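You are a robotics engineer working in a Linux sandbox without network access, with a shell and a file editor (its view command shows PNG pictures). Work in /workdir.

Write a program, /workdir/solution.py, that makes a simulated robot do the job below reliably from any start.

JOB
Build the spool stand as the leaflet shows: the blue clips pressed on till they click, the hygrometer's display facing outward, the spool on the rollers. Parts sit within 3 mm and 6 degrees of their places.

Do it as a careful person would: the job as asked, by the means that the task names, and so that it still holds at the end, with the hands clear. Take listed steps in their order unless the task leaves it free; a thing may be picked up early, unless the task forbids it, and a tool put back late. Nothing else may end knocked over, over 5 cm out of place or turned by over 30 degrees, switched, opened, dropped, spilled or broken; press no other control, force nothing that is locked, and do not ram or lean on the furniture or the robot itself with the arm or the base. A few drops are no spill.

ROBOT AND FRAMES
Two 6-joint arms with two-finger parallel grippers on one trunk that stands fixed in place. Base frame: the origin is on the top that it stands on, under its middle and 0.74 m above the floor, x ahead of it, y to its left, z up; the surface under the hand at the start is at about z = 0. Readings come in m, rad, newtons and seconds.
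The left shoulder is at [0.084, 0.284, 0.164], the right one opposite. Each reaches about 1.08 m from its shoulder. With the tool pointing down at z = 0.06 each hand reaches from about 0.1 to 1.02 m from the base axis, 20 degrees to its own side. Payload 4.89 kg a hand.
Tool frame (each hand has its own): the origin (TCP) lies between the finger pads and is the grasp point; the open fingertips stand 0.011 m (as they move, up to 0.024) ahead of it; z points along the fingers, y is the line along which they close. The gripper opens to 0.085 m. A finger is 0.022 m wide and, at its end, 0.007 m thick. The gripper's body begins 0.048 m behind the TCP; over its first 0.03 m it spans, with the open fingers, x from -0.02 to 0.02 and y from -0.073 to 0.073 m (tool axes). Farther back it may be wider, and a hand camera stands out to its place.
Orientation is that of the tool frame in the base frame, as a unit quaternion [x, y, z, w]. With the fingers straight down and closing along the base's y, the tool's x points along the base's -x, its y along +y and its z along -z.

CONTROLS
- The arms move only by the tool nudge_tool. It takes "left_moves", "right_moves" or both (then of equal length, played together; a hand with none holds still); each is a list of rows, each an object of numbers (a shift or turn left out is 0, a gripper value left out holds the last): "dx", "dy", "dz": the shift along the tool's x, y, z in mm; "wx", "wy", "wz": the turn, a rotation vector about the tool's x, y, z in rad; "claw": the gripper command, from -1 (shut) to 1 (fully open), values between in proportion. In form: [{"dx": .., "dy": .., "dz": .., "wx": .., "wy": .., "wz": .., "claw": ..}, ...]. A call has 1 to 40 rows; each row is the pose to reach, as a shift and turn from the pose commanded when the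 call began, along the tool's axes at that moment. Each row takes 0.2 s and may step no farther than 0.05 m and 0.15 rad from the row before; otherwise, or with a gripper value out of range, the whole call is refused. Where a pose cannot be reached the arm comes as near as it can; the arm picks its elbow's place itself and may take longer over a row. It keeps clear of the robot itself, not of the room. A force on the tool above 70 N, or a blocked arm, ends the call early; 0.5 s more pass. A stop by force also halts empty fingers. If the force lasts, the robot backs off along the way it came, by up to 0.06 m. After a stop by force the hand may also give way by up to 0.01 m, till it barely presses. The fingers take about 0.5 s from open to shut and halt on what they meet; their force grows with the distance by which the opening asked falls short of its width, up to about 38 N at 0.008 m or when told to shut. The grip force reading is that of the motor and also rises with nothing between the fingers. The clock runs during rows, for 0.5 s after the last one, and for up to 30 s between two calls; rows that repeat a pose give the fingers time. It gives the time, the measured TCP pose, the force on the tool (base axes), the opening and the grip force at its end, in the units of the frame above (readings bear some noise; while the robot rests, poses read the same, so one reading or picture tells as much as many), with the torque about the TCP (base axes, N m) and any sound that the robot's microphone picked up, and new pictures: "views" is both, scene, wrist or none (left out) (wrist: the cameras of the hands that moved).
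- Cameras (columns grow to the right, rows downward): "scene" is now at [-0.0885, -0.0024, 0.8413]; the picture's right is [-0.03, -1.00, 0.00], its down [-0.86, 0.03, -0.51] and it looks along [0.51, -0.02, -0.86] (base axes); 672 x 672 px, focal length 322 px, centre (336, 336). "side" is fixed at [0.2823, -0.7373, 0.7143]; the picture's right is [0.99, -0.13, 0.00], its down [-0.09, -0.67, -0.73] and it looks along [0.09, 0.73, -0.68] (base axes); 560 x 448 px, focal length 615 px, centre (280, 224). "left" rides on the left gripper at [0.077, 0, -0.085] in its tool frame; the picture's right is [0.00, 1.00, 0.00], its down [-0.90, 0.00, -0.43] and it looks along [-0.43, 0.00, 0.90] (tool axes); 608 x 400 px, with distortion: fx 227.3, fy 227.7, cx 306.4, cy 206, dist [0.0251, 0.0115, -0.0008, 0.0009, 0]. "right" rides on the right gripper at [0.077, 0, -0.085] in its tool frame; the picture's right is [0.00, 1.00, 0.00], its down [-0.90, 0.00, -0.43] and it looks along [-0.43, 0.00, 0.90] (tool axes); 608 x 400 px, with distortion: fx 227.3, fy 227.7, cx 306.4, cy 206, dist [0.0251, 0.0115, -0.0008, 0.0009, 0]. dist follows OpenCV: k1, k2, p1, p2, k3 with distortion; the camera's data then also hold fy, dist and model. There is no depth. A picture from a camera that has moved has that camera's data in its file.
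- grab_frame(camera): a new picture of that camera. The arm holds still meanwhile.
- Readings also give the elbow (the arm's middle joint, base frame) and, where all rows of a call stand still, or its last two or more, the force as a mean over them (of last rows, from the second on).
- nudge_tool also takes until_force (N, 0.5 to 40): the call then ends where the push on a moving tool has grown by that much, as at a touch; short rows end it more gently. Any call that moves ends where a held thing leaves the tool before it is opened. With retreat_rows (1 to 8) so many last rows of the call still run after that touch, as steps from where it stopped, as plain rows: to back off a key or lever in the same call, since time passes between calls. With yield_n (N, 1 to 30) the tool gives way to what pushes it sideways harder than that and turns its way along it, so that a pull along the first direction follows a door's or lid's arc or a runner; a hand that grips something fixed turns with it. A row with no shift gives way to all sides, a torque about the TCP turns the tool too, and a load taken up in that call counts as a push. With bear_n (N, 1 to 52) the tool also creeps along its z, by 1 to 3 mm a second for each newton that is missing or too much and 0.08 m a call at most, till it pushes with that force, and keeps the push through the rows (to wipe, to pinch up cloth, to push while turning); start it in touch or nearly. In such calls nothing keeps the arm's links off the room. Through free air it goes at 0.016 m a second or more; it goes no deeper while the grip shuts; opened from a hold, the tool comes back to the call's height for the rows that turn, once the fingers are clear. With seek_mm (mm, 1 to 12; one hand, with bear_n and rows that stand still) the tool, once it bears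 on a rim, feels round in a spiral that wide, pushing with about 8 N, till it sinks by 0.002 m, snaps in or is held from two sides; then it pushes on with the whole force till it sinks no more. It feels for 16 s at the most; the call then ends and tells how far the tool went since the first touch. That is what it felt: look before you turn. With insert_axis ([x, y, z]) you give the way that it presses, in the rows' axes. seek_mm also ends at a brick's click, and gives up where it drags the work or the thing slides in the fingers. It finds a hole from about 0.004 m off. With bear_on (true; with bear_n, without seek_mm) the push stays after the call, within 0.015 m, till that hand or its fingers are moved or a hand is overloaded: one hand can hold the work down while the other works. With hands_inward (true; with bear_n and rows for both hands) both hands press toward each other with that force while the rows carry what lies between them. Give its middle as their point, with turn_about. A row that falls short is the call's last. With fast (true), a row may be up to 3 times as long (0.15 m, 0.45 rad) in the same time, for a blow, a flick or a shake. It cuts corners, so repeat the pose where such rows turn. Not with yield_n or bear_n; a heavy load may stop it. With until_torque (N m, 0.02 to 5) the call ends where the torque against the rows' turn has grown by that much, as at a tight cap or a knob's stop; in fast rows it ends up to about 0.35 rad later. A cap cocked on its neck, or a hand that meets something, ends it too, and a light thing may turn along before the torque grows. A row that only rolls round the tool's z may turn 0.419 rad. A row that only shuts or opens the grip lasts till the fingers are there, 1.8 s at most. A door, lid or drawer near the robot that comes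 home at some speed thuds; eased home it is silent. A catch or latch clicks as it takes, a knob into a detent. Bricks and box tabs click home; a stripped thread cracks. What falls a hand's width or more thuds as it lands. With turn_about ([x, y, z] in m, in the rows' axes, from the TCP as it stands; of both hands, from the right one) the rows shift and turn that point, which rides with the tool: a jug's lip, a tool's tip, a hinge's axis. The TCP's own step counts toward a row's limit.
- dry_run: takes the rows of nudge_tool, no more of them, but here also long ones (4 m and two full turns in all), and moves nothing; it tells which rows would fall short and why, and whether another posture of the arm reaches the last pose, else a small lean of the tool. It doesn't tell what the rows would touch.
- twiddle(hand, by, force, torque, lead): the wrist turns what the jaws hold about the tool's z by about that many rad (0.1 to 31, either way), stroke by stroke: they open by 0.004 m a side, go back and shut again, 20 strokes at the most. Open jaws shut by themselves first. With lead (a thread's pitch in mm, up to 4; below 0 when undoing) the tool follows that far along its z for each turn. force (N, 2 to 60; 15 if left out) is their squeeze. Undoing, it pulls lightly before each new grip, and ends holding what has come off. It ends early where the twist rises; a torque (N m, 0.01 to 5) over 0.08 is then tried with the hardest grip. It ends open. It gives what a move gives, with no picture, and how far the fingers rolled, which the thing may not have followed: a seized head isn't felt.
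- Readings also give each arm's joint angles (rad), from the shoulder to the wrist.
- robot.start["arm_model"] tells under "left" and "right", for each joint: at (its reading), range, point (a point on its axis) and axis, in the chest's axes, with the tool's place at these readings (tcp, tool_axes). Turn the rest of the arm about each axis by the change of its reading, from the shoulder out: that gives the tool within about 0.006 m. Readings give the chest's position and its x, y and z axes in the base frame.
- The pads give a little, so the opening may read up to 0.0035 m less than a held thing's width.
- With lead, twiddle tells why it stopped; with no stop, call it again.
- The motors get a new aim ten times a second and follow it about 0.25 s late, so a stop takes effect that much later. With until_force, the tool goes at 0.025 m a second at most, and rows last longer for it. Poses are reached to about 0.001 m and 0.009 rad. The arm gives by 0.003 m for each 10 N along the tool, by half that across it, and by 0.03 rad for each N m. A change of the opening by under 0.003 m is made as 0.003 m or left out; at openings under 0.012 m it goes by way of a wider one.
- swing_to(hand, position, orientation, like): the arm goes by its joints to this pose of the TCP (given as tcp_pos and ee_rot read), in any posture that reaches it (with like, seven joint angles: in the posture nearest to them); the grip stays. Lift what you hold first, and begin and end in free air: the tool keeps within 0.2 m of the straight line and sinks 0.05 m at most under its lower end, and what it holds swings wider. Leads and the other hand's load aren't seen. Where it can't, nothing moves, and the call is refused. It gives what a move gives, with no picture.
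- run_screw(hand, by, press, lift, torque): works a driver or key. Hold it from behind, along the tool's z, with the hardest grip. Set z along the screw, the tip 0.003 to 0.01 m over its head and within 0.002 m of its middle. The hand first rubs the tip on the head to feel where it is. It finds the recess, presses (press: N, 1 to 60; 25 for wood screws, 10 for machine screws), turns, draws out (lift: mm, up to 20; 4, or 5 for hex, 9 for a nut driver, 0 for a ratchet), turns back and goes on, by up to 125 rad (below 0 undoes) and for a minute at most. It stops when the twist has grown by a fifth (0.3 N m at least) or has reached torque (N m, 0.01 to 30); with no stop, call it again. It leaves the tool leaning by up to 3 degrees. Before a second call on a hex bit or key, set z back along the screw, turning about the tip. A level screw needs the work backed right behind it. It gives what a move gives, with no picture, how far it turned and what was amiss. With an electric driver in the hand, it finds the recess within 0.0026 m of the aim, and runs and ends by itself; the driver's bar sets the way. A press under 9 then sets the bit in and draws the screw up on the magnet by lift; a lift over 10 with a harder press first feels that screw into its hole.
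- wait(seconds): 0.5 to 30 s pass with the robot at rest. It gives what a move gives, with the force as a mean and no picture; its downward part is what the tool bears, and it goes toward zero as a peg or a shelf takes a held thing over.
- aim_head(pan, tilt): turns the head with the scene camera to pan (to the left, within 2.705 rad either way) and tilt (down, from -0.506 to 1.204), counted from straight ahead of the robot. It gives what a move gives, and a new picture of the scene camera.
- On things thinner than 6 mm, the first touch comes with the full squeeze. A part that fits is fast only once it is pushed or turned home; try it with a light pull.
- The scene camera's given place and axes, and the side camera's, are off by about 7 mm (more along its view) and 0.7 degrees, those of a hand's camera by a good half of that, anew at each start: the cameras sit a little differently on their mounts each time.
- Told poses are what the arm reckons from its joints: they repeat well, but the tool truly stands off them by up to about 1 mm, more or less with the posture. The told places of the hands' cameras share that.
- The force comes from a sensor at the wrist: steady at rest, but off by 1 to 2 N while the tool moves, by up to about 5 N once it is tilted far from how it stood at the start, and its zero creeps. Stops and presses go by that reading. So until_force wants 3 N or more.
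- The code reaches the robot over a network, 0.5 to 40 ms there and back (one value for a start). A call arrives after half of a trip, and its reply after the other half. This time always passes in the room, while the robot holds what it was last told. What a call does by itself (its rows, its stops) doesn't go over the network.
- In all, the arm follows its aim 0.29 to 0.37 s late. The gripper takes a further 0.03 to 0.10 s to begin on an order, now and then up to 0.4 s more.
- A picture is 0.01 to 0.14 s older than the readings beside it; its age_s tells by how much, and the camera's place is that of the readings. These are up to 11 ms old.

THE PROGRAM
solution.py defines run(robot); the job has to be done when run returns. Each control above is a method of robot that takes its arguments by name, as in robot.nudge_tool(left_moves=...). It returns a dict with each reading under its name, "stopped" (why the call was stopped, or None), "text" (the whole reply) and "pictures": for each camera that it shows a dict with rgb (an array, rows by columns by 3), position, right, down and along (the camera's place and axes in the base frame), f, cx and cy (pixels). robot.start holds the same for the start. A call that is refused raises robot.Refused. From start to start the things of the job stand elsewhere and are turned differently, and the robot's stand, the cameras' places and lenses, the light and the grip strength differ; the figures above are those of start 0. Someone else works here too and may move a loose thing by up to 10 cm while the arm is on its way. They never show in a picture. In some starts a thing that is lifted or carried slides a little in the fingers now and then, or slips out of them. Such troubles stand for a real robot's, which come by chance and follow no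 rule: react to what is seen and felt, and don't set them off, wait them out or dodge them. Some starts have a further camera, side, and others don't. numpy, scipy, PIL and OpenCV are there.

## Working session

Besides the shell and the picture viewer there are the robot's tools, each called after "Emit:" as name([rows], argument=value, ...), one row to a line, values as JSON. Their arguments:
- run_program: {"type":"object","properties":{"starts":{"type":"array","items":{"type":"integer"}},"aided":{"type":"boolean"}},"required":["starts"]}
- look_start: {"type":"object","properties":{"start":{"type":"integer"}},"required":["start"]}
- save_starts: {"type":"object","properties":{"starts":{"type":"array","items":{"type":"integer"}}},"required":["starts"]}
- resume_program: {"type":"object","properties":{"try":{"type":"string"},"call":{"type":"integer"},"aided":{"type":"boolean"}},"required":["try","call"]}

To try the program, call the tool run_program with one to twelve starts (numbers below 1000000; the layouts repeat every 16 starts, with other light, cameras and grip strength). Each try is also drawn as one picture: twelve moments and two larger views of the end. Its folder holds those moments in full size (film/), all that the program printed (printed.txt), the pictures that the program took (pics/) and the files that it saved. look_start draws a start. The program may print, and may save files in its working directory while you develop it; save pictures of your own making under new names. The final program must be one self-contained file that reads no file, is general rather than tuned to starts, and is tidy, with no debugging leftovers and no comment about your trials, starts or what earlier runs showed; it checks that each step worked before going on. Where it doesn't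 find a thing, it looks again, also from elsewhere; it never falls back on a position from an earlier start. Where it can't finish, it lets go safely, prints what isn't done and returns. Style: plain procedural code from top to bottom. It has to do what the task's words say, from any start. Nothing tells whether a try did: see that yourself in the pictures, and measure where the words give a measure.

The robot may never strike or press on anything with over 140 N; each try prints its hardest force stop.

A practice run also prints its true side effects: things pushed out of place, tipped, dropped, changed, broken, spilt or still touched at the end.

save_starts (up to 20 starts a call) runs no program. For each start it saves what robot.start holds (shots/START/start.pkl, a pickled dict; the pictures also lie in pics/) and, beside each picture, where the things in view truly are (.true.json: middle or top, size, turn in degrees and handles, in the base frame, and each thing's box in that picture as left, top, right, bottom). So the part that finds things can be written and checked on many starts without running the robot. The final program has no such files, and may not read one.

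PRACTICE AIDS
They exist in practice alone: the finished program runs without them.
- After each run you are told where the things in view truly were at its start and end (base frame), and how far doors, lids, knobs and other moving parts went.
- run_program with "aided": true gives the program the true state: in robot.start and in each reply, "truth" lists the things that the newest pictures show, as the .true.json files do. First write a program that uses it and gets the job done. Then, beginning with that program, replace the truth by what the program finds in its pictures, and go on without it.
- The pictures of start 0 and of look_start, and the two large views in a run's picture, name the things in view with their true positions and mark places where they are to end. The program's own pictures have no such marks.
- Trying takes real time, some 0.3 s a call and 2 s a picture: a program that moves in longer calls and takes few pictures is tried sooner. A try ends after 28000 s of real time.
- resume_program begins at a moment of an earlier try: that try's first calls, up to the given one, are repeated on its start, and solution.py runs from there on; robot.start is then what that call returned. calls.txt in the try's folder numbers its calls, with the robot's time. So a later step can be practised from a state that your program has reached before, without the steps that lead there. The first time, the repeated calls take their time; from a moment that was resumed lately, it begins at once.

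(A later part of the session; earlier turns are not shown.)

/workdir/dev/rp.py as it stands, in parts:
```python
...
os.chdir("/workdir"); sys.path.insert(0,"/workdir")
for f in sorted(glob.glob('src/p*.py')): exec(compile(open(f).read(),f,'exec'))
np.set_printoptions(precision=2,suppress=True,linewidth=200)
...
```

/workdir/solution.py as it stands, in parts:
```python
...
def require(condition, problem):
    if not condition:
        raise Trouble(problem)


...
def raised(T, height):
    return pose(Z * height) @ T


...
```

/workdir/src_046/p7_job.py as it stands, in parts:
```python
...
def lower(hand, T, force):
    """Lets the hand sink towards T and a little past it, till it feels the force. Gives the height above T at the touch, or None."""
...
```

```bash
cd /workdir && sed -n 900,1340p solution.py
```

```text
def panel_votes(thing, T, view):
    """For each visible point of the panels of a thing at T, from -1 to 1, whether it looks like a panel."""
    kind = KINDS[thing["kind"]]
    patches = face_pixels(view, thing, T, kind["patches"], 0.3)
    if kind.get("display"):
        return 2 * sample(colour_map(view, "display"), patches) - 1
    red = kind["shade"] * np.log(view["rgb"][..., 0] + 4)
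    body = sample(red, face_pixels(view, thing, T, kind["faces"]))
    return np.clip((sample(red, patches) - np.percentile(body, 35)) / 0.3 - 1, -1, 1) if len(body) > 10 else np.zeros(0)


def right_way_round(thing, T, views):
    """Of the poses that share T's outline, the one whose panels lie where the pictures show them."""
    kind = KINDS[thing["kind"]]
    if not len(kind["patches"]):
        return T
    choices = [T] + [T @ spin_about(kind["middle"], axis, 180) for axis in (Z, Y, X)]
    choices = [U for U in choices if thing["fell"] or U[2, 2] > -0.5]
    return max(choices, key=lambda U: sum(panel_votes(thing, U, view).sum() for view in views) + 6 * (U is T))


def levelled(thing, T, views, reaches):
    """Fits the pose of a thing that lies flat, on the table or on something else."""
    name = thing["kind"]
    T = aligned(T, up_of(T), Z, KINDS[name]["middle"])
    on_table = floor_of(name, T) < 2.5
    T = raised(T, -floor_of(name, T)) if on_table else T
    return refine(thing, T, views, (8, 8, 0.05 if on_table else 3, 0.01, 0.01, 10), reaches)


def settle(thing, T, views):
    """Fits a rough pose to the pictures. Gives the poses that may be right, each with its likelihood."""
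    name = thing["kind"]
    if KINDS[name].get("flat"):
        T = refine(thing, T, views, (15, 15, 0.01, 0.01, 0.01, 15), (8, 5, 3, 2, 1.5))
        return [(refine(thing, right_way_round(thing, T, views), views, (5, 5, 0.01, 0.01, 0.01, 5)), 1)]
    U = top_up(name, refine(thing, T, views, (15, 15, 8, 10, 10, 15), (8, 5, 3, 2)))
    U = top_up(name, refine(thing, U, views, (5, 5, 5, 8, 8, 8), (3, 2)))
    poses = [(levelled(thing, U, views, (3, 2, 1.5)), 1), (levelled(thing, T, views, (3, 3, 3, 2, 1.5)), 0.97)]
    if U[2, :3] @ up_of(U) < np.cos(np.radians(3 + 130 / KINDS[name]["radius"])):
        outline = moved(U, skin_spheres(name))
        poses += [(U, 0.9)] if any(gap_to(other["kind"], other["pose"], outline) < 2 for other in others(thing)) else []
    return [(right_way_round(thing, U, views), likelihood) for U, likelihood in poses]


def evidence(view, thing):
    """For each pixel, 1 where it speaks for the thing, -1 where against, and 0 where it cannot tell."""
    colour = KINDS[thing["kind"]]["colour"]
    votes = (2 * colour_map(view, colour) - 1) * scene_mask(view)
    if colour == "black":
        votes[(votes < 0) & ((view["tones"][..., 2] < -0.3) | (colour_map(view, "display") > 0.9))] *= 0.3
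    pale = ("white", "grey", "black", "spool")
    for other in others(thing, *loads()):
        kind = KINDS[other["kind"]]
        alike = kind["colour"] == colour or other["kind"] in ("leaflet", "spool") or (kind["colour"] in pale and colour in pale)
        if kind["colour"] and (other["kind"], colour) not in (("base", "black"), ("base", "white")):
            votes[thing_mask(view, other, 2) & (alike | (votes < 0) & (other["kind"] != "base"))] = 0
    return votes


def occupancy(views, votes, points):
    """How much the pictures together speak for each point being filled by the thing."""
    total, count = 0, 0.7
    for view, image in zip(views, votes):
        values = sample(image, pixels(view, points))
        total, count = total + values, count + abs(values)
    return total / count


def rough_poses(thing, views, votes, spot, ups, floors):
    """For each up and floor, the few resting poses near a spot that fill the thing's colour best."""
    name = thing["kind"]
    kind, grain = KINDS[name], KINDS[name]["grain"]
    point, _, first, second = kind["edges"][np.sum(kind["edges"][:, 2] * kind["edges"][:, 3], 1) < 0.8].transpose(1, 0, 2)
    chosen = np.linspace(0, len(point) - 1, 90).astype(int)
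    inner, outer = (point - 0.6 * grain * (first + second))[chosen], (point + 1.2 * grain * (first + second))[chosen]
    half = int(kind["radius"] / grain) + 15
    top = max(floors) + max(abs(up) @ (kind["high"] - kind["low"]) for up in ups)
    cells = np.mgrid[-half:half + 1, -half:half + 1, -5:int(top / grain) + 5].transpose(1, 2, 3, 0)
    origin = np.array([spot[0], spot[1], 0])
    volume = occupancy(views, votes, origin + grain * cells).ravel()
    strides = np.array([cells.shape[1] * cells.shape[2], cells.shape[2], 1])
    shifts = np.array(list(itertools.product(range(-12, 13), range(-12, 13), [0])))
    starts = ((shifts - cells[0, 0, 0]) @ strides)[:, None]
    ranked = []
    for up, floor in itertools.product(ups, floors):
        found, best = [], []
        for yaw in range(0, 360, 10 if kind["radius"] < 50 else 6):
            T = resting(name, up, yaw, np.zeros(2), floor)
            score = [volume[starts + (apply(T, cloud) / grain).round().astype(int) @ strides].mean(1) for cloud in (inner, outer)]
            score = score[0] - 0.6 * score[1]
            found.append((score.max(), pose(origin + grain * shifts[score.argmax()]) @ T))
        for score, T in sorted(found, key=lambda entry: -entry[0]):
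            if (len(best) < 3 and all(unlike(name, T, U) > 2.5 * grain for _, U in best)
                    and all(unlike(name, T, U) > grain for _, U in ranked)):
                best.append((score, T))
        ranked += best
    most = max(score for score, _ in ranked)
    return [T for score, T in ranked if score >= most - 0.45]


def unlike(kind, A, B):
    """How far the outlines of a thing at A and at B lie apart."""
    a, b = apply(A, KINDS[kind]["corners"]), apply(B, KINDS[kind]["corners"])
    return np.linalg.norm(a[:, None] - b, axis=2).min(1).max()


def possible(thing, T):
    """1 if a thing at T would be clear of the table, the robot's feet and all that it cannot have pushed aside, else 0.4."""
    solid = np.vstack([[*middle_of(thing["kind"], T), 5], moved(T, skin_spheres(thing["kind"]))])
    feet = np.vstack([POLE] + [arm_spheres(hand, STATE["joints", hand])[0] for hand in HANDS])
    firm = [other for other in others(thing, *riders(thing))
            if other["seat"] is not None or other["kind"] in (thing["kind"], "base", "leaflet", "spool")]
    clear = all(gap_to(other["kind"], other["pose"], solid) > -3.4 for other in firm)
    return 1 if clear and floor_of(thing["kind"], T) > -4 and sphere_gap(solid[:1], feet) > 0 else 0.4


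def best_pose(thing, views, guesses):
    """Settles each guess and gives the best pose with its agreement."""
    fits = [(U, likelihood * possible(thing, U) * agreement(thing, U, views))
            for T in guesses for U, likelihood in settle(thing, T, views)]
    return max(fits, key=lambda fit: fit[1])


def likely_spots(thing, views, votes, heights):
    """The middles of the patches over the table where the pictures agree on the thing's colour, best first."""
    grain = max(3, KINDS[thing["kind"]]["grain"])
    cells = np.mgrid[-60:WALL:grain, -650:650:grain, 0:1].transpose(1, 2, 3, 0)[:, :, 0]
    heat = np.max([cv2.GaussianBlur(occupancy(views, votes, cells + Z * height), (0, 0), 0.8) for height in heights], axis=0)
    count, labels = cv2.connectedComponents((heat > 0.15).astype(np.uint8))
    patches = sorted((labels == i for i in range(1, count)), key=lambda patch: -(heat[patch] ** 3).sum())
    return [np.average(cells[patch], axis=0, weights=heat[patch]) for patch in patches[:5]]


def floors_at(thing, spot):
    """The heights at which a thing near the spot may rest: on the table, in a slot or on another thing."""
    column = beads(np.append(spot[:2], 0), np.append(spot[:2], 80), KINDS[thing["kind"]]["radius"] / 2)
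    under = [other for other in blockers(thing) if gap_to(other["kind"], other["pose"], column) < 0]
    tops = [apply(other["pose"], KINDS[other["kind"]]["corners"])[:, 2].max() for other in under]
    return {0, *[2 * round(top / 2) for top in tops], *[KINDS[thing["kind"]].get("stands", 6) for _ in under]}


def detect(thing, views, as_laid_out=False):
    """Searches the pictures for the thing, in any resting pose or as laid out. Gives the best pose with its agreement."""
    kind = KINDS[thing["kind"]]
    as_laid_out = as_laid_out or kind.get("flat")
    ups, floors = (kind["ups"][:1], [kind.get("stands", 0)]) if as_laid_out else (kind["ups"], [0, 18, 60])
    votes = [evidence(view, thing) for view in views]
    heights = {floor + abs(up) @ (kind["high"] - kind["low"]) / 2 for up in ups for floor in floors}
    found = []
    for spot in likely_spots(thing, views, votes, heights) if views else ():
        showing = [i for i, view in enumerate(views) if in_sight(view, pixels(view, spot))]
        showing = sorted(showing, key=lambda i: np.linalg.norm(camera(views[i])[:3, 3] - spot))[:5]
        if len(showing) > 1 and all(score < SURE_FIT for _, score in found):
            near, near_votes = [views[i] for i in showing], [votes[i] for i in showing]
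            guesses = rough_poses(thing, near, near_votes, spot, ups, floors if as_laid_out else floors_at(thing, spot))
            found.append(best_pose(thing, near, guesses))
    return max(found, key=lambda entry: entry[1], default=(None, 0))


# ---------------------------------------------------------------- looking

def look(hand):
    return view_of(hand, STATE["robot"].grab_frame(camera=hand)["pictures"][hand])


def viewpoints(hand, spot, reach, earlier, side):
    """Tool poses from which the camera sees the spot freely, unlike the earlier views, the best first.

    side is the direction from which the spot is best seen, or zero.
    """
    options = []
    for heading, slant, roll, farther in itertools.product(range(0, 360, 30), (25, 40, 52), (0, -60, 60), (1, 1.3, 1.8)):
        towards = spin(Z, heading) @ spin(Y, -slant) @ DOWN @ spin(Z, roll)
        T = pose(spot) @ towards @ pose(-reach * farther * Z) @ inv(aligned(pose(CAMERA_PLACE), Z, CAMERA_AXIS))
        q = joints_for(hand, T)
        if q is not None:
            alike = sum(max(0, towards[:3, 2] @ unit(spot - camera(view)[:3, 3]) - 0.72) for view in earlier)
            effort = 0.5 * abs(q - STATE["joints", hand]).max() + abs(slant - 33) / 12 + abs(roll) / 50 + 5 * farther
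            options.append((effort + 25 * alike + 12 * towards[:3, 2] @ side, T))
    for _, T in sorted(options, key=lambda option: option[0]):
        eye = apply(T, CAMERA_PLACE)
        arms = np.vstack(arm_spheres(hand, joints_for(hand, T))[:3] + arm_spheres(OTHER[hand], STATE["joints", OTHER[hand]]))
        tall = [one for one in others() if np.linalg.norm(middle_of(one["kind"], one["pose"]) - spot) > 25 and one["kind"] != "base"]
        if (np.all(room_now(hand, T) > [22, 40, 12])
                and sphere_gap(beads(eye, spot, 20), arms) > 0
                and not any(hidden(eye, spot[None] + 5 * Z, one["kind"], one["pose"])[0] for one in tall)):
            yield T


def look_at(hand, spots, reach, side=np.zeros(3)):
    """A picture of each spot, each from another side."""
    views = []
    for spot in spots:
        choices = itertools.islice(viewpoints(hand, spot, reach, views, side), 3)
        if any(travel(hand, T) for T in choices):
            views.append(look(hand))
    return views


def hand_for(spot):
    """The hand that looks at a spot: the one with a load, else the one on its side or the one that is out already."""
    out = [hand for hand in HANDS if STATE["load", hand]]
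    out = out or [hand for hand in HANDS if abs(STATE["tool", hand][1, 3]) < 600 and SIDE[hand] * spot[1] > -150]
    hand = out[0] if len(out) == 1 else "left" if spot[1] > 0 else "right"
    take_turn(hand)
    return hand


def overview(hand, round_):
    """Pictures of the hand's half of the table from high up; each round takes them from other places."""
    take_turn(hand)
    views, s = [], SIDE[hand]
    for x, y, yaw in ((380, 400, -80), (330, 250, -130), (400, 40, 0), (430, 300, 0), (320, 150, 130)):
        T = pose((x + 25 * (round_ % 3), s * (y + 40 * (round_ % 2)), 300)) @ spin(Z, s * (yaw + 35 * (round_ % 4))) @ DOWN
        if np.all(room_now(hand, T) > 5) and travel(hand, T):
            views.append(look(hand))
    return views


def calibrate(hand, base):
    """Finds how the hand's camera is mounted from pictures of the base's pockets. Tells whether it could."""
    take_turn(hand)
    first = not any(("calibrated", one) in STATE for one in HANDS)
    spots = [apply(base["pose"], (x, 0, 16)) for x in (0, -50, 50)]
    views = look_at(hand, spots, 230) + look_at(hand, spots, 160)
    if len(views) < 5:
        return False
    T, freedom = base["pose"], (10, 10, 0.01, 0.01, 0.01, 5) if first else (0.5, 0.5, 0.01, 0.01, 0.01, 1)
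    for reaches in ((12, 8, 5), (5, 3, 2), (2, 1.5, 1.5)):
        T = refine(base, right_way_round(base, T, views), views, freedom, reaches, calibrate=True)
    if min(agreement(base, T, [view]) for view in views) < GOOD_FIT:
        STATE["mount", hand], STATE["offset", hand] = np.eye(4), np.zeros(3)
        return False
    STATE["calibrated", hand] = True
    set_pose(base, T)
    set_gap(hand, OPEN)
    return True


def locate(thing, views, as_laid_out=False, closer=True):
    """Notes the thing's pose if the pictures show it, and tells whether they do. A doubtful find may get a closer look."""
    T, score = detect(thing, views, as_laid_out)
    if closer and POOR_FIT < score <= GOOD_FIT:
        set_pose(thing, T)
        T, score = detect(thing, close_views(thing["kind"], T, 3))
    set_pose(thing, T if score > GOOD_FIT else None)
    return score > GOOD_FIT


def find_all(wanted, views):
    """Finds things as they are laid out at the start, and takes more pictures while any is missing."""
    calibrated = all(("calibrated", hand) in STATE for hand in HANDS)
    for round_ in range(1, 5):
        for as_laid_out, closer in ((True, False), (round_ == 1, calibrated)):
            for thing in wanted:
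                if thing["pose"] is None:
                    locate(thing, views, as_laid_out, closer)
        missing = [thing["kind"] for thing in wanted if thing["pose"] is None]
        if not missing:
            return
        views[:] = overview("left", round_) + overview("right", round_)
    raise Trouble("could not find: " + ", ".join(missing))


def add_rests():
    """Notes the wooden board and rests, by the parts that stand on them."""
    frames, rollers = (np.mean([part["pose"][:2, 3] for part in things(kind)], axis=0) for kind in ("frame", "roller"))
    if abs(np.linalg.norm(frames - rollers) - 93) < 6:
        along = unit(np.append(frames - rollers, 0))
        add_thing("board", from_axes(np.append(rollers, 0) + 18 * along, along, Z))
    for part in things("eye") + things("spool"):
        if floor_of(part["kind"], part["pose"]) > 2.5:
            yaw = np.degrees(np.arctan2(part["pose"][1, 0], part["pose"][0, 0]))
            add_thing(part["kind"] + " rest", resting(part["kind"] + " rest", Z, yaw, part["pose"][:2, 3]))


def survey():
    """Finds everything on the table and calibrates both hand cameras on the way."""
    views = overview("left", 0) + overview("right", 0)
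    find_all([add_thing(kind) for kind in ("leaflet", "spool", "base")], views)
    base = things("base")[0]
    for hand in ("right", "left"):
        for round_ in range(1, 4):
            if calibrate(hand, base):
                break
            lose(base)
            views[:] = overview("left", round_) + overview("right", round_)
            find_all([base], views)
        require(("calibrated", hand) in STATE, f"the {hand} camera could not be calibrated on the base")
    for thing in things("leaflet") + things("spool"):
        set_pose(thing, best_pose(thing, views, [thing["pose"]])[0])
    find_all([add_thing(kind) for kind, _, _ in STEPS[:-1]], views)
    add_rests()


def search(thing):
    """Finds a thing that is not where it was: first around that place, then all over the table."""
    kind, spot = KINDS[thing["kind"]], np.append(thing["last"][:2], 20)
    for round_ in range(5):
        if round_ < 2:
            views = look_at(hand_for(spot), [spot] * 4, 200 + 80 * round_ + kind["radius"])
        else:
            views = overview("left", round_) + overview("right", round_)
        if locate(thing, views):
            return
    raise Trouble(f"the {thing['kind']} cannot be found")


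def close_views(name, T, count):
    """Pictures of a thing at T from near by and from several sides; of a display, from the front."""
    spot, reach = middle_of(name, T), 150 + KINDS[name]["radius"] / 2
    side = -T[:3, 1] * [1, 1, 0] * KINDS[name].get("display", 0)
    hand = hand_for(spot)
    views = look_at(hand, [spot] * count, reach, side)
    if len(views) < 2 and not loads():
        take_turn(OTHER[hand])
        views += look_at(OTHER[hand], [spot] * 2, reach, side)
    return views


def inspect(thing):
    """Looks closely at a thing from two sides, notes its pose and gives the pictures."""
    name = thing["kind"]
    for attempt in range(3):
        if thing["pose"] is None:
            search(thing)
        T, spot = thing["pose"], middle_of(name, thing["pose"])
        views = close_views(name, T, 2 + attempt)
        votes, score = [evidence(view, thing) for view in views], 0
        for ups, floors in (([up_of(T)], [floor_of(name, T)]), (KINDS[name]["ups"], floors_at(thing, spot))):
            if views and score < SURE_FIT:
                T, score = best_pose(thing, views, [T] + rough_poses(thing, views, votes, spot, ups, floors))
        if score > GOOD_FIT:
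            set_pose(thing, T)
            return views
        lose(thing)
    raise Trouble(f"the {name} cannot be made out")


def is_gone(thing, views):
    """Whether the pictures show the thing's place without the thing."""
    faces, T = KINDS[thing["kind"]]["faces"], thing["pose"]
    showing = [view for view in views if len(face_pixels(view, thing, T, faces)) > 0.15 * len(faces)]
    return bool(showing) and agreement(thing, refine(thing, T, showing, (2, 2, 1, 0.01, 0.01, 3), (5, 3, 2)), showing) < POOR_FIT


def check_around(spot, views):
    """Finds again any loose thing near the spot that the pictures show to be gone."""
    for thing in others(*loads()):
        loose = KINDS[thing["kind"]]["colour"] and thing["kind"] != "leaflet" and thing["seat"] is None
        if loose and gap_to(thing["kind"], thing["pose"], np.array([[*spot, 200]])) < 0 and is_gone(thing, views):
            inspect(thing)


# ---------------------------------------------------------------- choosing grasps

HOVER, MOST_LEAN = 60, 62
LEAST_ROOM, AMPLE_ROOM = np.array([0.6, 0.7, 2]), np.array([4, 2, 16])
# How far the fingertips reach past the point that the pads cover, and how far their middle lies beside it.
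PAD_PLACES = ((7, 0), (4, 0), (2.5, 7), (2.5, -7), (1.5, 6), (1.5, -6), (0.5, 4), (0.5, -4), (-0.8, 0), (-4, 0))


def grasps(kind):
    """The ways to hold a part, each with the tool's pose in the part's frame."""
    if ("grasps", kind) not in STATE:
        STATE["grasps", kind] = [
            {"tool": spin_about(point, axis, quarter + degrees) @ from_axes(point, side * axis, np.roll(axis, 1))
             @ pose((aside, 0, ahead - tip_depth(width))), "axis": axis, "point": point, "width": width,
             "opening": width + spare, "cost": cost + (7 - ahead) ** 2 / 3 + abs(aside) + (14 - spare)}
            for (axis, width, point, cost), quarter, degrees, side, (ahead, aside), spare in itertools.product(
                KINDS[kind]["grips"], (0, 90, 180, 270), (0, 10, 20, 30, 38, 45, 52, 60, 70, 80), (1, -1),
                PAD_PLACES, (14, 8))]
    return STATE["grasps", kind]


def lean(T):
    return np.degrees(np.arccos(np.clip(-T[2, 2], -1, 1)))


def tightness(hand, idle, part, T, held, width, opening, slack=0):
    """What the lack of room costs where the hand takes or leaves a part at T; infinite if there is too little."""
    tool, around = T @ inv(held), others(part)
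    least = room(hand, tool, finger_spheres(width), idle, around)
    for height in (0, 12, 30, HOVER):
        if np.any(least < LEAST_ROOM - slack):
            break
        least = np.minimum(least, room(hand, raised(tool, height), finger_spheres(opening), idle, around + [{**part, "pose": T}]))
    return np.inf if np.any(least < LEAST_ROOM - slack) else np.maximum(AMPLE_ROOM - least, 0) @ [2, 3, 1]


def handy(part, T, grasp):
    """A quick test of a grasp with the part at T: the tool does not lean too far, and the hand is clear of table and things."""
    tool = T @ grasp["tool"]
    if lean(tool) > MOST_LEAN:
        return False
    spheres = moved(tool, np.vstack([finger_spheres(grasp["width"]), HAND_SPHERES]))
    return (spheres[:, 2] - spheres[:, 3]).min() > 0.7 and all(gap_to(one["kind"], one["pose"], spheres) > 0.6 for one in others(part))


def connected(hand, park, part, grasp, source, target):
    """Whether the hand has a clear way to the part at the source pose, and on with it to the target."""
    start, idle = parked(hand) if park else STATE["aim", hand], idle_joints(hand, park)
    first, second = raised(source @ grasp["tool"], HOVER), raised(target @ grasp["tool"], 35)
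    loaded = grip_spheres(grasp["width"], part["kind"], inv(grasp["tool"]))
    obstacles = others(part) + [{**part, "pose": source}]
    return (next(clear_ways(hand, start, first, WIDE_BERTH, finger_spheres(grasp["opening"]), idle, obstacles), None) is not None
            and next(clear_ways(hand, first, second, WIDE_BERTH, loaded, idle, others(part)), None) is not None)


def repeating(part, hand, grasp, source):
    """What it costs that grasps like this one were tried before; infinite after two tries in this very place."""
    T = source @ grasp["tool"]
    alike = [U for used, tool, U in part["tried"] if used == hand and angle(tool, grasp["tool"]) < 45]
    return np.inf if sum(distance(T, U) < 25 and angle(T, U) < 25 for U in alike) > 1 else 10 * len(alike)


def plan_move(part, source, targets):
    """The best hand and grasp that take a part from the source pose to one of the targets, or None."""
    options, targets = [], [raised(target, 1.2) for target in targets]
    for grasp in grasps(part["kind"]):
        fitting = [i for i, target in enumerate(targets) if max(lean(T @ grasp["tool"]) for T in (source, target)) < MOST_LEAN]
        for index in fitting if fitting and handy(part, source, grasp) else ():
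            leans = np.array([lean(source @ grasp["tool"]), lean(targets[index] @ grasp["tool"])])
            for hand, park in itertools.product(HANDS, (0, 1)):
                waiting = distance(STATE["tool", hand], parked(hand)) < 10
                options.append((grasp["cost"] + leans @ leans / 100 + 8 * park + 3 * waiting, grasp, index, hand, park))
    best, blocked = {"cost": np.inf}, []
    for cost, grasp, index, hand, park in sorted(options, key=lambda option: option[0]):
        ends = [joints_for(hand, T @ grasp["tool"]) for T in (source, targets[index])] if cost < best["cost"] else [None]
        if any(q is None for q in ends) or blocked.count((hand, park)) > 5 or not handy(part, targets[index], grasp):
            continue
        cost += abs(ends[0] - ends[1]).max() + repeating(part, hand, grasp, source)
        idle = idle_joints(hand, park)
        for T, opening in ((source, grasp["opening"]), (targets[index], grasp["width"] + 8)):
            if cost < best["cost"]:
                cost += tightness(hand, idle, part, T, inv(grasp["tool"]), grasp["width"], opening)
        if cost < best["cost"] and connected(hand, park, part, grasp, source, targets[index]):
            best = {"cost": cost, "grasp": grasp, "index": index, "hand": hand, "park": park}
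```

```bash
cd /workdir && sed -n 1340,1764p solution.py
```

```text
            best = {"cost": cost, "grasp": grasp, "index": index, "hand": hand, "park": park}
        elif cost < best["cost"]:
            blocked.append((hand, park))
    return best if "hand" in best else None


def free_spots(part):
    """The three roomiest bare spots of the table in front of the robot, well apart."""
    spots = np.mgrid[180:521:20, -460:521:20, 10:11].reshape(3, -1).T
    gaps = np.min([box_gap(KINDS[other["kind"]], apply(inv(other["pose"]), spots)) for other in others(part)], axis=0)
    chosen = []
    for index in np.argsort(0.12 * np.linalg.norm((spots - [350, 0, 0]) * [2, 1, 0], axis=1) - np.minimum(gaps, 130)):
        if gaps[index] > KINDS[part["kind"]]["radius"] + 12 and all(np.linalg.norm(spots[index] - spot) > 120 for spot in chosen):
            chosen.append(spots[index])
    return chosen[:3]


def plan_detour(part, targets):
    """A move to a resting pose from which the part can be seated; else one that turns it over, or at least gives it more room."""
    name, now, makeshifts = part["kind"], up_of(part["pose"]), []
    for spot, up in itertools.product(free_spots(part), KINDS[name]["ups"]):
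        rests = [resting(name, up, yaw, spot) for yaw in range(0, 360, 45)]
        unturned, useful = up @ now == 1, up[2] != -1 and (name, up[2]) != ("clip", 1)
        while rests and (useful or unturned):
            plan = plan_move(part, part["pose"], rests)
            if plan is None:
                break
            rest = rests.pop(plan["index"])
            if plan_move(part, rest, targets):
                return plan, rest
            makeshifts.append((unturned, plan, rest))
    return min(makeshifts, key=lambda makeshift: makeshift[0])[1:] if makeshifts else (None, None)


def cramp(part, T):
    """How cramped the part would lie at T, by the room for its most upright grasps and by how near the things and arms are."""
    upright = sorted(grasps(part["kind"]), key=lambda grasp: lean(T @ grasp["tool"]))
    fitting = itertools.islice((grasp for grasp in upright if handy(part, T, grasp)), 0, 60, 5)
    costs = [tightness(hand, idle_joints(hand), part, T, inv(grasp["tool"]), grasp["width"], grasp["opening"])
             + lean(T @ grasp["tool"]) / 10 for grasp in fitting for hand in HANDS]
    middle = middle_of(part["kind"], T)
    gaps = [gap_to(other["kind"], other["pose"], np.array([[*middle + 30 * Z, 100]])) for other in others(part)]
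    gaps += [np.linalg.norm((middle - STATE["foot", hand])[:2]) - 300 for hand in HANDS]
    return min(costs + [40]) + np.exp(-np.array(gaps) / 50).sum() / 3


def touches(part):
    """The hands and tool poses that have room to rest the shut fingertips on the part's top, the most upright first."""
    kind, tips = KINDS[part["kind"]], finger_spheres(0)
    corners, ways = apply(part["pose"], kind["corners"]), [spin(Z, heading)[:3, 0] for heading in range(0, 360, 30)]
    top = corners[corners[:, 2] > corners[:, 2].max() - 1].mean(0)
    placings = ([(np.eye(4), top)] + [(np.eye(4), top + off * way) for off in (5, 10, 14) for way in ways]
                + [(spin(np.cross(Z, way), slant), top + off * way) for slant in (15, 30, 45, 60) for off in (0, 4) for way in ways])
    for (slant, spot), yaw, hand in itertools.product(placings, range(0, 360, 15), HANDS):
        T = slant @ spin(Z, yaw) @ DOWN
        points = apply(T, tips[:, :3]) - tips[:, 3:] * Z
        lowest = points[points[:, 2] < points[:, 2].min() + 1]
        shift = pose(spot - lowest.mean(0))
        resting_on = within(kind["pieces"], apply(inv(part["pose"]) @ shift, lowest - 2.5 * Z))
        if resting_on.mean() > 0.15 and glides(hand, part, [raised(shift @ T, height) for height in (0, 12, 25)]):
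            yield hand, shift @ T


def glides(hand, part, poses):
    """Whether the shut hand is clear of all but the part in these poses."""
    return all(np.all(room(hand, T, finger_spheres(0), idle_joints(hand), others(part)) > [1.5, 1, 3]) for T in poses)


def plan_drags(part):
    """Ways to draw a part to a less cramped place, the best first, each as the hand, the tool's pose on the part and the shift."""
    skin, choices, goals = moved(part["pose"], skin_spheres(part["kind"])), list(itertools.islice(touches(part), 0, 400, 3)), []
    for length, heading in itertools.product((16, 32, 48, 72, 104, 160), range(0, 360, 10)) if choices else ():
        stages = [pose(way * spin(Z, heading)[:3, 0]) for way in range(0, length + 1, 8)]
        gaps = np.array([[gap_to(other["kind"], other["pose"], moved(stage, skin)) for other in others(part)] for stage in stages])
        if np.all(gaps > np.minimum(gaps[0], 0) - 2.5) and 60 < middle_of(part["kind"], stages[-1] @ part["pose"])[0]:
            goals.append((cramp(part, stages[-1] @ part["pose"]) + length / 100, stages))
    now = cramp(part, part["pose"])
    for cost, stages in sorted(goals, key=lambda goal: goal[0]):
        for hand, T in choices if cost < now else ():
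            if glides(hand, part, [raised(stages[-1] @ T, 40)] + [stage @ T for stage in stages[::-1]]):
                yield hand, T, stages[-1]
                break
# ---------------------------------------------------------------- handling parts

MOST_PECKS = 40


def lower(hand, T, force):
    """Lets the hand sink towards T and a little past it, till it feels the force. Gives the height above T at the touch, or None."""
    heights = [*np.arange(STATE["aim", hand][2, 3] - T[2, 3], -4, -0.7)[1:], -4, -4, -4]
    for stretch in np.array_split(heights, 1 + len(heights) // 40):
        if send(hand, [raised(T, height) for height in stretch], until_force=force)["stopped"]:
            return STATE["tool", hand][2, 3] - T[2, 3]
    return None


def rise(hand, height):
    require(slide(hand, raised(STATE["aim", hand], height)), f"the {hand} hand cannot rise")


def refit(thing, views, freedom, least=0.35):
    """Corrects a thing's pose a little, provided that the last of the pictures bears it out."""
    T = refine(thing, thing["pose"], views, freedom, (3, 3, 2, 1.5, 1.5))
    require(agreement(thing, T, views[-1:]) > least, f"the {thing['kind']} is not where it was")
    set_pose(thing, T)


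def pick(part, plan, views):
    """Takes the part as planned and lifts it."""
    hand, grasp, name = plan["hand"], plan["grasp"], part["kind"]
    part["tried"].append((hand, grasp["tool"], part["pose"] @ grasp["tool"]))
    if plan["park"]:
        take_turn(OTHER[hand])
    take_turn(hand, plan["park"])
    require(travel(hand, raised(part["pose"] @ grasp["tool"], HOVER), grasp["opening"]), f"there is no way to the {name}")
    views = [view for view in views if view["hand"] == hand] + [look(hand)]
    refit(part, views, (2, 2, 0.05 if floor_of(name, part["pose"]) < 0.5 else 0.7, 0.01, 0.01, 2))
    T = part["pose"] @ grasp["tool"]
    follow(hand, straight(STATE["aim", hand], raised(T, HOVER - 8)) + straight(raised(T, HOVER - 8), T, 4), until_force=5)
    require(distance(STATE["tool", hand], T) < 2.5, f"the fingers met something on the way to the {name}")
    refit(part, views[-1:] + [look(hand)], (1, 1, 0.5, 0.01, 0.01, 2), 0.15)
    set_gap(hand, 0)
    if abs(STATE["gap", hand] + 0.5 - grasp["width"]) > 3:
        set_gap(hand, grasp["opening"])
        raise Trouble(f"the fingers did not close squarely on the {name}")
    held = inv(STATE["tool", hand]) @ part["pose"]
    held = aligned(held, grasp["axis"], Y * np.sign(held[1, :3] @ grasp["axis"]), grasp["point"])
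    held = pose(-Y * apply(held, grasp["point"])) @ held
    # A part can slide by as much as it reaches in between the fingers.
    slack = tip_depth(grasp["width"]) - apply(held, KINDS[name]["corners"])[:, 2].min()
    STATE["load", hand] = {"part": part, "taken": held, "held": held, "width": grasp["width"], "slack": np.clip(slack, 15, 40),
                           "upward": STATE["tool", hand][2, :3], "park": plan["park"], "troubles": 0}
    STATE["clicked"] = False
    rise(hand, HOVER)


def refit_load(hand, view):
    """Finds how the part lies in the fingers now."""
    load, tool = STATE["load", hand], STATE["tool", hand]
    part, freedom = load["part"], (0.6, 0.4, 0.6, 0.2, 0.5, 0.2)
    fits = [refine(part, tool @ pose(aside * X) @ load["taken"], [view], freedom, (3, 3, 2, 1.5), tool[:3, :3])
            for aside in (0, -1.5, 1.5)]
    part["pose"] = max(fits, key=lambda T: agreement(part, T, [view], 3) + 0.08 * (T is fits[0]))
    load["held"] = inv(tool) @ part["pose"]


def release(hand):
    load, STATE["load", hand] = STATE["load", hand], None
    set_gap(hand, load["width"] + 8)
    rise(hand, HOVER - 15)


def handiest(hand, targets):
    """Those of these poses that the hand can give the part that it holds, by their indices, the handiest first."""
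    load, idle, costs = STATE["load", hand], STATE["joints", OTHER[hand]], []
    for target in targets:
        tool = target @ inv(load["held"])
        q = joints_for(hand, tool) if lean(tool) < MOST_LEAN + 10 else None
        costs.append(np.inf if q is None else lean(tool) / 5 + abs(q - STATE["joints", hand]).max() + tightness(
            hand, idle, load["part"], raised(target, 2.5), load["held"], load["width"], load["width"] + 8, 1.2))
    return [index for index in np.argsort(costs) if costs[index] < np.inf]


def line_up(hand, seat, entry):
    """Takes the held part over its seat and looks at both. Gives the part's pose at home."""
    load, base = STATE["load", hand], things("base")[0]
    name = load["part"]["kind"]
    hover = raised(base["pose"] @ seat @ inv(load["held"]), entry + max(25, load["slack"] + 2))
    require(travel(hand, hover), f"there is no way to the {name}'s place")
    view = look(hand)
    refit_load(hand, view)
    refit(base, [view], (1, 1, 0.01, 0.01, 0.01, 0.5))
    require(handiest(hand, [base["pose"] @ seat]), f"the {name} cannot be seated as it is held")
    return base["pose"] @ seat


def peck(hand, target, entry, spare):
    """Lowers the held part lightly onto the target, from so much above the rim. Gives the height at which it touches."""
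    T, now = target @ inv(STATE["load", hand]["held"]), STATE["aim", hand]
    clear, above = raised(now, max(0, T[2, 3] + entry + spare - now[2, 3])), raised(T, entry + spare)
    # The wrist sticks at very small turns, so it comes to its pose from a larger one.
    twist = [above @ spin(Z, np.copysign(1.5, rotvec(inv(above) @ now)[2]))] * 2
    follow(hand, straight(now, clear, 8) + straight(clear, above, 4) + twist + [above], until_force=6)
    height = lower(hand, T, 3.5)
    require(height is not None, "the part met nothing in its place")
    return (lower(hand, T, 10) or 0) if 2.5 < height < entry - 1.3 else height


def feel_slide(hand, home, entry):
    """Touches the rim beside the seat; the height tells how far the part has slid in the fingers. Notes and gives that."""
    load = STATE["load", hand]
    name = load["part"]["kind"]
    slid = peck(hand, home @ pose(4 * (X if name == "clip" else Y)), entry, load["slack"]) - entry
    if abs(slid) < 1.6:
        return 0
    # Parts slide downward, so there is no telling which way one went that has been turned over. It needs a new grasp.
    regrasp = name == "clip" or load["upward"] @ STATE["tool", hand][2, :3] < 0.85
    if regrasp or not -3 < slid < load["slack"]:
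        load["troubles"] += regrasp
        raise Trouble(f"the {name} has slid in the fingers")
    load["taken"] = load["held"] = pose(-slid * STATE["tool", hand][2, :3]) @ load["taken"]
    return slid


def insert(hand, seats, entry):
    """Lowers the held part into its seat. Where it meets the rim instead, it tries the likeliest spot beside that."""
    load = STATE["load", hand]
    name, misses = load["part"]["kind"], 0
    take_turn(hand, load["park"])
    choices = handiest(hand, [things("base")[0]["pose"] @ seat for seat in seats])
    require(choices, f"the {name} cannot be seated as it is held")
    spots = np.mgrid[-35:36, -35:36, 0:1].transpose(1, 2, 3, 0)[:, :, 0] / 10
    for _ in range(MOST_PECKS):
        if not misses:
            home = line_up(hand, seats[choices[0]], entry)
            chances = (1 + np.sum((spots @ (inv(home) @ STATE["tool", hand])[:3, :3] / [1, 0.7, 1]) ** 2, 2)) ** -2
        aside = spots.reshape(-1, 3)[cv2.GaussianBlur(chances, (0, 0), 3).argmax()]
        height = peck(hand, home @ pose(aside) @ spin(Z, 0.3 * np.sin(misses)), entry, 3 if misses else load["slack"])
        # The spool has no narrow seat to miss: it is on the rollers at the touch, however far it has slid.
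        if height < (load["slack"] if name == "spool" else 0.48 * entry):
            return release(hand)
        off = (spots - (inv(home) @ load["part"]["pose"])[:3, 3]) * [1, name != "clip", 0]
        chances *= 1 - 0.6 * np.exp(-np.sum(off ** 2, 2) / 0.18)
        doubt = not misses or not -3 < height - entry < 1.5
        misses = 0 if doubt and feel_slide(hand, home, entry) else misses + 1
    raise Trouble(f"the {name} does not go into its place")


def set_down(hand, rests):
    """Stands the held part on the table, in the handiest of these poses that it can get to. Tells whether there was one."""
    load = STATE["load", hand]
    for index in handiest(hand, rests)[:12]:
        T = rests[index] @ inv(load["held"])
        if travel(hand, raised(T, max(35, load["slack"] + 5))):
            height = lower(hand, T, 3.5)
            require(height is None or height < load["slack"], f"something is in the way of the {load['part']['kind']}")
            release(hand)
            return True
    return False


def drag(part):
    """Draws a part out of a cramped place, the shut fingertips resting lightly on it. Tells whether there was a way."""
    for hand, T, shift in itertools.islice(plan_drags(part), 12):
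        take_turn(hand)
        if travel(hand, raised(T, 25), 0):
            height = lower(hand, T, 3.5)
            require(height is not None and height < 5, f"the fingertips did not come down on the {part['kind']}")
            T = raised(T, height - 1.5)
            follow(hand, [T] + straight(T, shift @ T, 4), until_force=12)
            set_pose(part, pose((STATE["tool", hand] - T)[:3, 3] * [1, 1, 0]) @ part["pose"])
            rise(hand, 40)
            return True
    return False


def press(clip, home):
    """Pushes a clip down with the shut fingertips, harder and harder, till it clicks."""
    place = apply(home, (0, 0, 12 + tip_depth(0)))
    choices = [(hand, pose(place) @ spin(Z, yaw) @ DOWN) for hand in HANDS for yaw in range(0, 360, 30)]
    choices = [(abs(joints_for(hand, T) - STATE["joints", hand]).max() + 0.01 * distance(STATE["tool", hand], T), hand, T)
               for hand, T in choices
               if np.all(room(hand, T, finger_spheres(0), idle_joints(hand), others(clip)) > [3, 3, 6])]
    for _, hand, T in sorted(choices, key=lambda choice: choice[0])[:6]:
        take_turn(hand)
        if travel(hand, raised(T, 25), 0):
            break
    else:
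        raise Trouble("no hand can press the clip")
    slide(hand, raised(T, 9))
    height = lower(hand, T, 4)
    require(height is not None and height < 4, "the clip does not sit in its notch")
    rest_force = STATE["force", hand][2]
    for depth in np.arange(3, 36, 2.5):
        if not STATE["clicked"] and STATE["force", hand][2] - rest_force < 52:
            send(hand, [raised(T, height - depth)] * 2, pressing=True)
    slide(hand, raised(T, 40))
    require(STATE["clicked"], "the clip did not click")


# ---------------------------------------------------------------- the job

def seated(part, home, views):
    """Whether the pictures show the part at home, a display facing outward."""
    name = part["kind"]
    require(views, f"no camera gets a view of the {name}")
    home = raised(home, 1 if name == "clip" else 0)
    T = refine(part, home, views, (1, 1, 3, 2, 2, 2))
    if KINDS[name].get("display"):
        if right_way_round(part, T, views) is not T or sum(panel_votes(part, T, view).sum() for view in views) < 10:
            return False
    return agreement(part, T, views) > GOOD_FIT and unlike(name, T, home) < 2.8


def fetch(name, seat):
    """Picks up a part for this seat and gives it. One that cannot be seated from where it lies is first put elsewhere."""
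    base = things("base")[0]
    for _ in range(5):
        for thing in THINGS:
            if thing["pose"] is None and thing["seat"] is None:
                inspect(thing)
        loose = [part for part in things(name) if part["seat"] is None]
        part = min(loose, key=lambda part: distance(part["pose"], base["pose"] @ seat))
        views = inspect(part)
        check_around(middle_of(name, part["pose"]), views)
        homes = [base["pose"] @ twin for twin in twins(name, seat)]
        if unlike(name, part["pose"], homes[0]) < 6 and seated(part, homes[0], views):
            return part
        plan = plan_move(part, part["pose"], homes)
        if plan:
            pick(part, plan, views)
            return part
        plan, rest = plan_detour(part, homes)
        if plan:
            pick(part, plan, views)
            require(set_down(plan["hand"], [rest]) or put_away(plan["hand"]), f"the {name} cannot be put down")
        else:
            require(drag(part), f"the {name} cannot be grasped where it lies")
    raise Trouble(f"the {name} cannot be turned the right way up")


def do_step(name, seat, entry):
    base = things("base")[0]
    part = loads()[0] if loads() else fetch(name, seat)
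    for hand in HANDS:
        if STATE["load", hand]:
            insert(hand, twins(name, seat), entry)
            home = base["pose"] @ seat
            if name != "clip" or not STATE["clicked"]:
                require(seated(part, home, close_views(name, home, 2)), f"the {name} is not seen in its place")
    if name == "clip" and not STATE["clicked"]:
        press(part, base["pose"] @ seat)
    part["seat"], STATE["clicked"] = seat, False
    set_pose(base, base["pose"])


def open_steps():
    return [step for step in STEPS if not any(part["seat"] is step[1] for part in THINGS)]


def put_away(hand):
    """Stands the held part on a bare spot of the table. Tells whether it could."""
    part = STATE["load", hand]["part"]
    take_turn(hand)
    ways = itertools.product(free_spots(part), KINDS[part["kind"]]["ups"], range(0, 360, 45))
    return set_down(hand, [resting(part["kind"], up, yaw, spot) for spot, up, yaw in ways])


def recover():
    """After a trouble: lifts the hands clear and makes sure of the base. A part that gave trouble before is put down."""
    base = things("base")[0]
    for hand in HANDS:
        if room_now(hand, STATE["aim", hand], STATE["gap", hand])[:2].min() < 15:
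            slide(hand, raised(STATE["aim", hand], 45))
    for hand in HANDS:
        load = STATE["load", hand]
        if base["pose"] is None or load and load["troubles"] != 1:
            inspect(base)
        if load:
            load["troubles"] += 1
            if load["troubles"] > 1:
                put_away(hand)


def review():
    """Looks at the stand from all round, and opens the steps again whose parts are gone from their places."""
    base = things("base")[0]
    spots = [apply(base["pose"], (x, 0, 40)) for x in (-40, 40, -40, 40)]
    views = look_at(hand_for(base["pose"][:3, 3]), spots, 250)
    if not views or is_gone(base, views):
        inspect(base)
    else:
        for part in riders(base):
            if is_gone(part, views) and not seated(part, part["pose"], close_views(part["kind"], part["pose"], 3)):
                lose(part)
    return not open_steps()


def build():
    """Takes the open steps in their order, and after a trouble gets back to a known state and goes on."""
    in_a_row = 0
    for _ in range(MOST_ROUNDS):
        try:
            if in_a_row:
                recover()
            if open_steps():
                do_step(*open_steps()[0])
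            elif review():
                return
            in_a_row = 0
        except Trouble as problem:
            STATE["troubles"], in_a_row = STATE.get("troubles", 0) + 1, in_a_row + 1
            if in_a_row > MOST_TROUBLES_IN_A_ROW:
                return
            print("Trying again:", problem)


def let_go(hand):
    """Puts down what the hand holds, on a bare spot if it can, else on whatever lies below it."""
    if STATE["load", hand] and not put_away(hand):
        part = STATE["load", hand]["part"]
        lower(hand, raised(STATE["aim", hand], -floor_of(part["kind"], part["pose"])), 4)
        release(hand)


def run(robot):
    STATE.clear()
    STATE["robot"] = robot
    read_arms(robot.start)
    for _ in range(3):
        try:
            THINGS.clear()
            survey()
        except Trouble as problem:
            print("Looking again:", problem)
        else:
            build()
            break
    for hand in sorted(HANDS, key=lambda hand: not STATE["load", hand]):
        try:
            let_go(hand)
            take_turn(OTHER[hand])
        except Trouble as problem:
            print("Cannot clear the hands:", problem)
    print("Not done: " + ", ".join(name for name, _, _ in open_steps()) if open_steps() else "The spool stand is built.")
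```

```bash
cd /workdir && grep -n "handling parts" src/*.py && python3 - <<'E'
import glob,re
for f in sorted(glob.glob('src/p*.py')):
    s=open(f).read()
    print(f, repr(s[:12]), repr(s[-14:]))
E
grep -n "did not come down" -B3 -A3 src/*.py
```

```text
src/p7_job.py:1:# ---------------------------------------------------------------- handling parts
src/p0_head.py '"""Builds th' 'v(A) @ B)))\n\n\n'
src/p1_shapes.py '# ----------' 'art["seat"]\n\n\n'
src/p2_arm.py '# ----------' ', 3]).min()\n\n\n'
src/p3_move.py '# ----------' 'f the way")\n\n\n'
src/p4_vision.py '# ----------' '=(None, 0))\n\n\n'
src/p5_look.py '# ----------' 'pect(thing)\n\n\n'
src/p6_plan.py '# ----------' '        break\n'
src/p7_job.py '# ----------' 'd is built.")\n'
src/p7_job.py-163-        take_turn(hand)
src/p7_job.py-164-        if travel(hand, raised(T, 25), 0):
src/p7_job.py-165-            height = lower(hand, T, 3.5)
src/p7_job.py:166:            require(height is not None and height < 5, f"the fingertips did not come down on the {part['kind']}")
src/p7_job.py-167-            T = raised(T, height - 1.5)
src/p7_job.py-168-            follow(hand, [T] + straight(T, shift @ T, 4), until_force=12)
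src/p7_job.py-169-            set_pose(part, pose((STATE["tool", hand] - T)[:3, 3] * [1, 1, 0]) @ part["pose"])
```

```bash
cd /workdir && printf '\n\n' >> src/p6_plan.py && python3 - <<'E'
f='src/p7_job.py'
s=open(f).read()
old='''            height = lower(hand, T, 3.5)
            require(height is not None and height < 5, f"the fingertips did not come down on the {part['kind']}")
            T = raised(T, height - 1.5)
'''
new='''            T = raised(T, -2)
            height = lower(hand, T, 3.5)
            require(height is not None and height < 7, f"the fingertips did not come down on the {part['kind']}")
            T = raised(T, height - 1.5)
'''
assert s.count(old)==1
open(f,'w').write(s.replace(old,new))
E
./mk.sh && python3 dev/lint.py; grep -c "dev wrapper" solution.py; grep -nE "open\(|pickle|truth|import " solution.py; cp -r src src_047
```

```text
unused def run
undefined set()
dups []
1767 lines; longest 135 over140 0
[]
0
6:import itertools
8:import cv2
9:import numpy as np
10:from scipy.spatial.transform import Rotation
```

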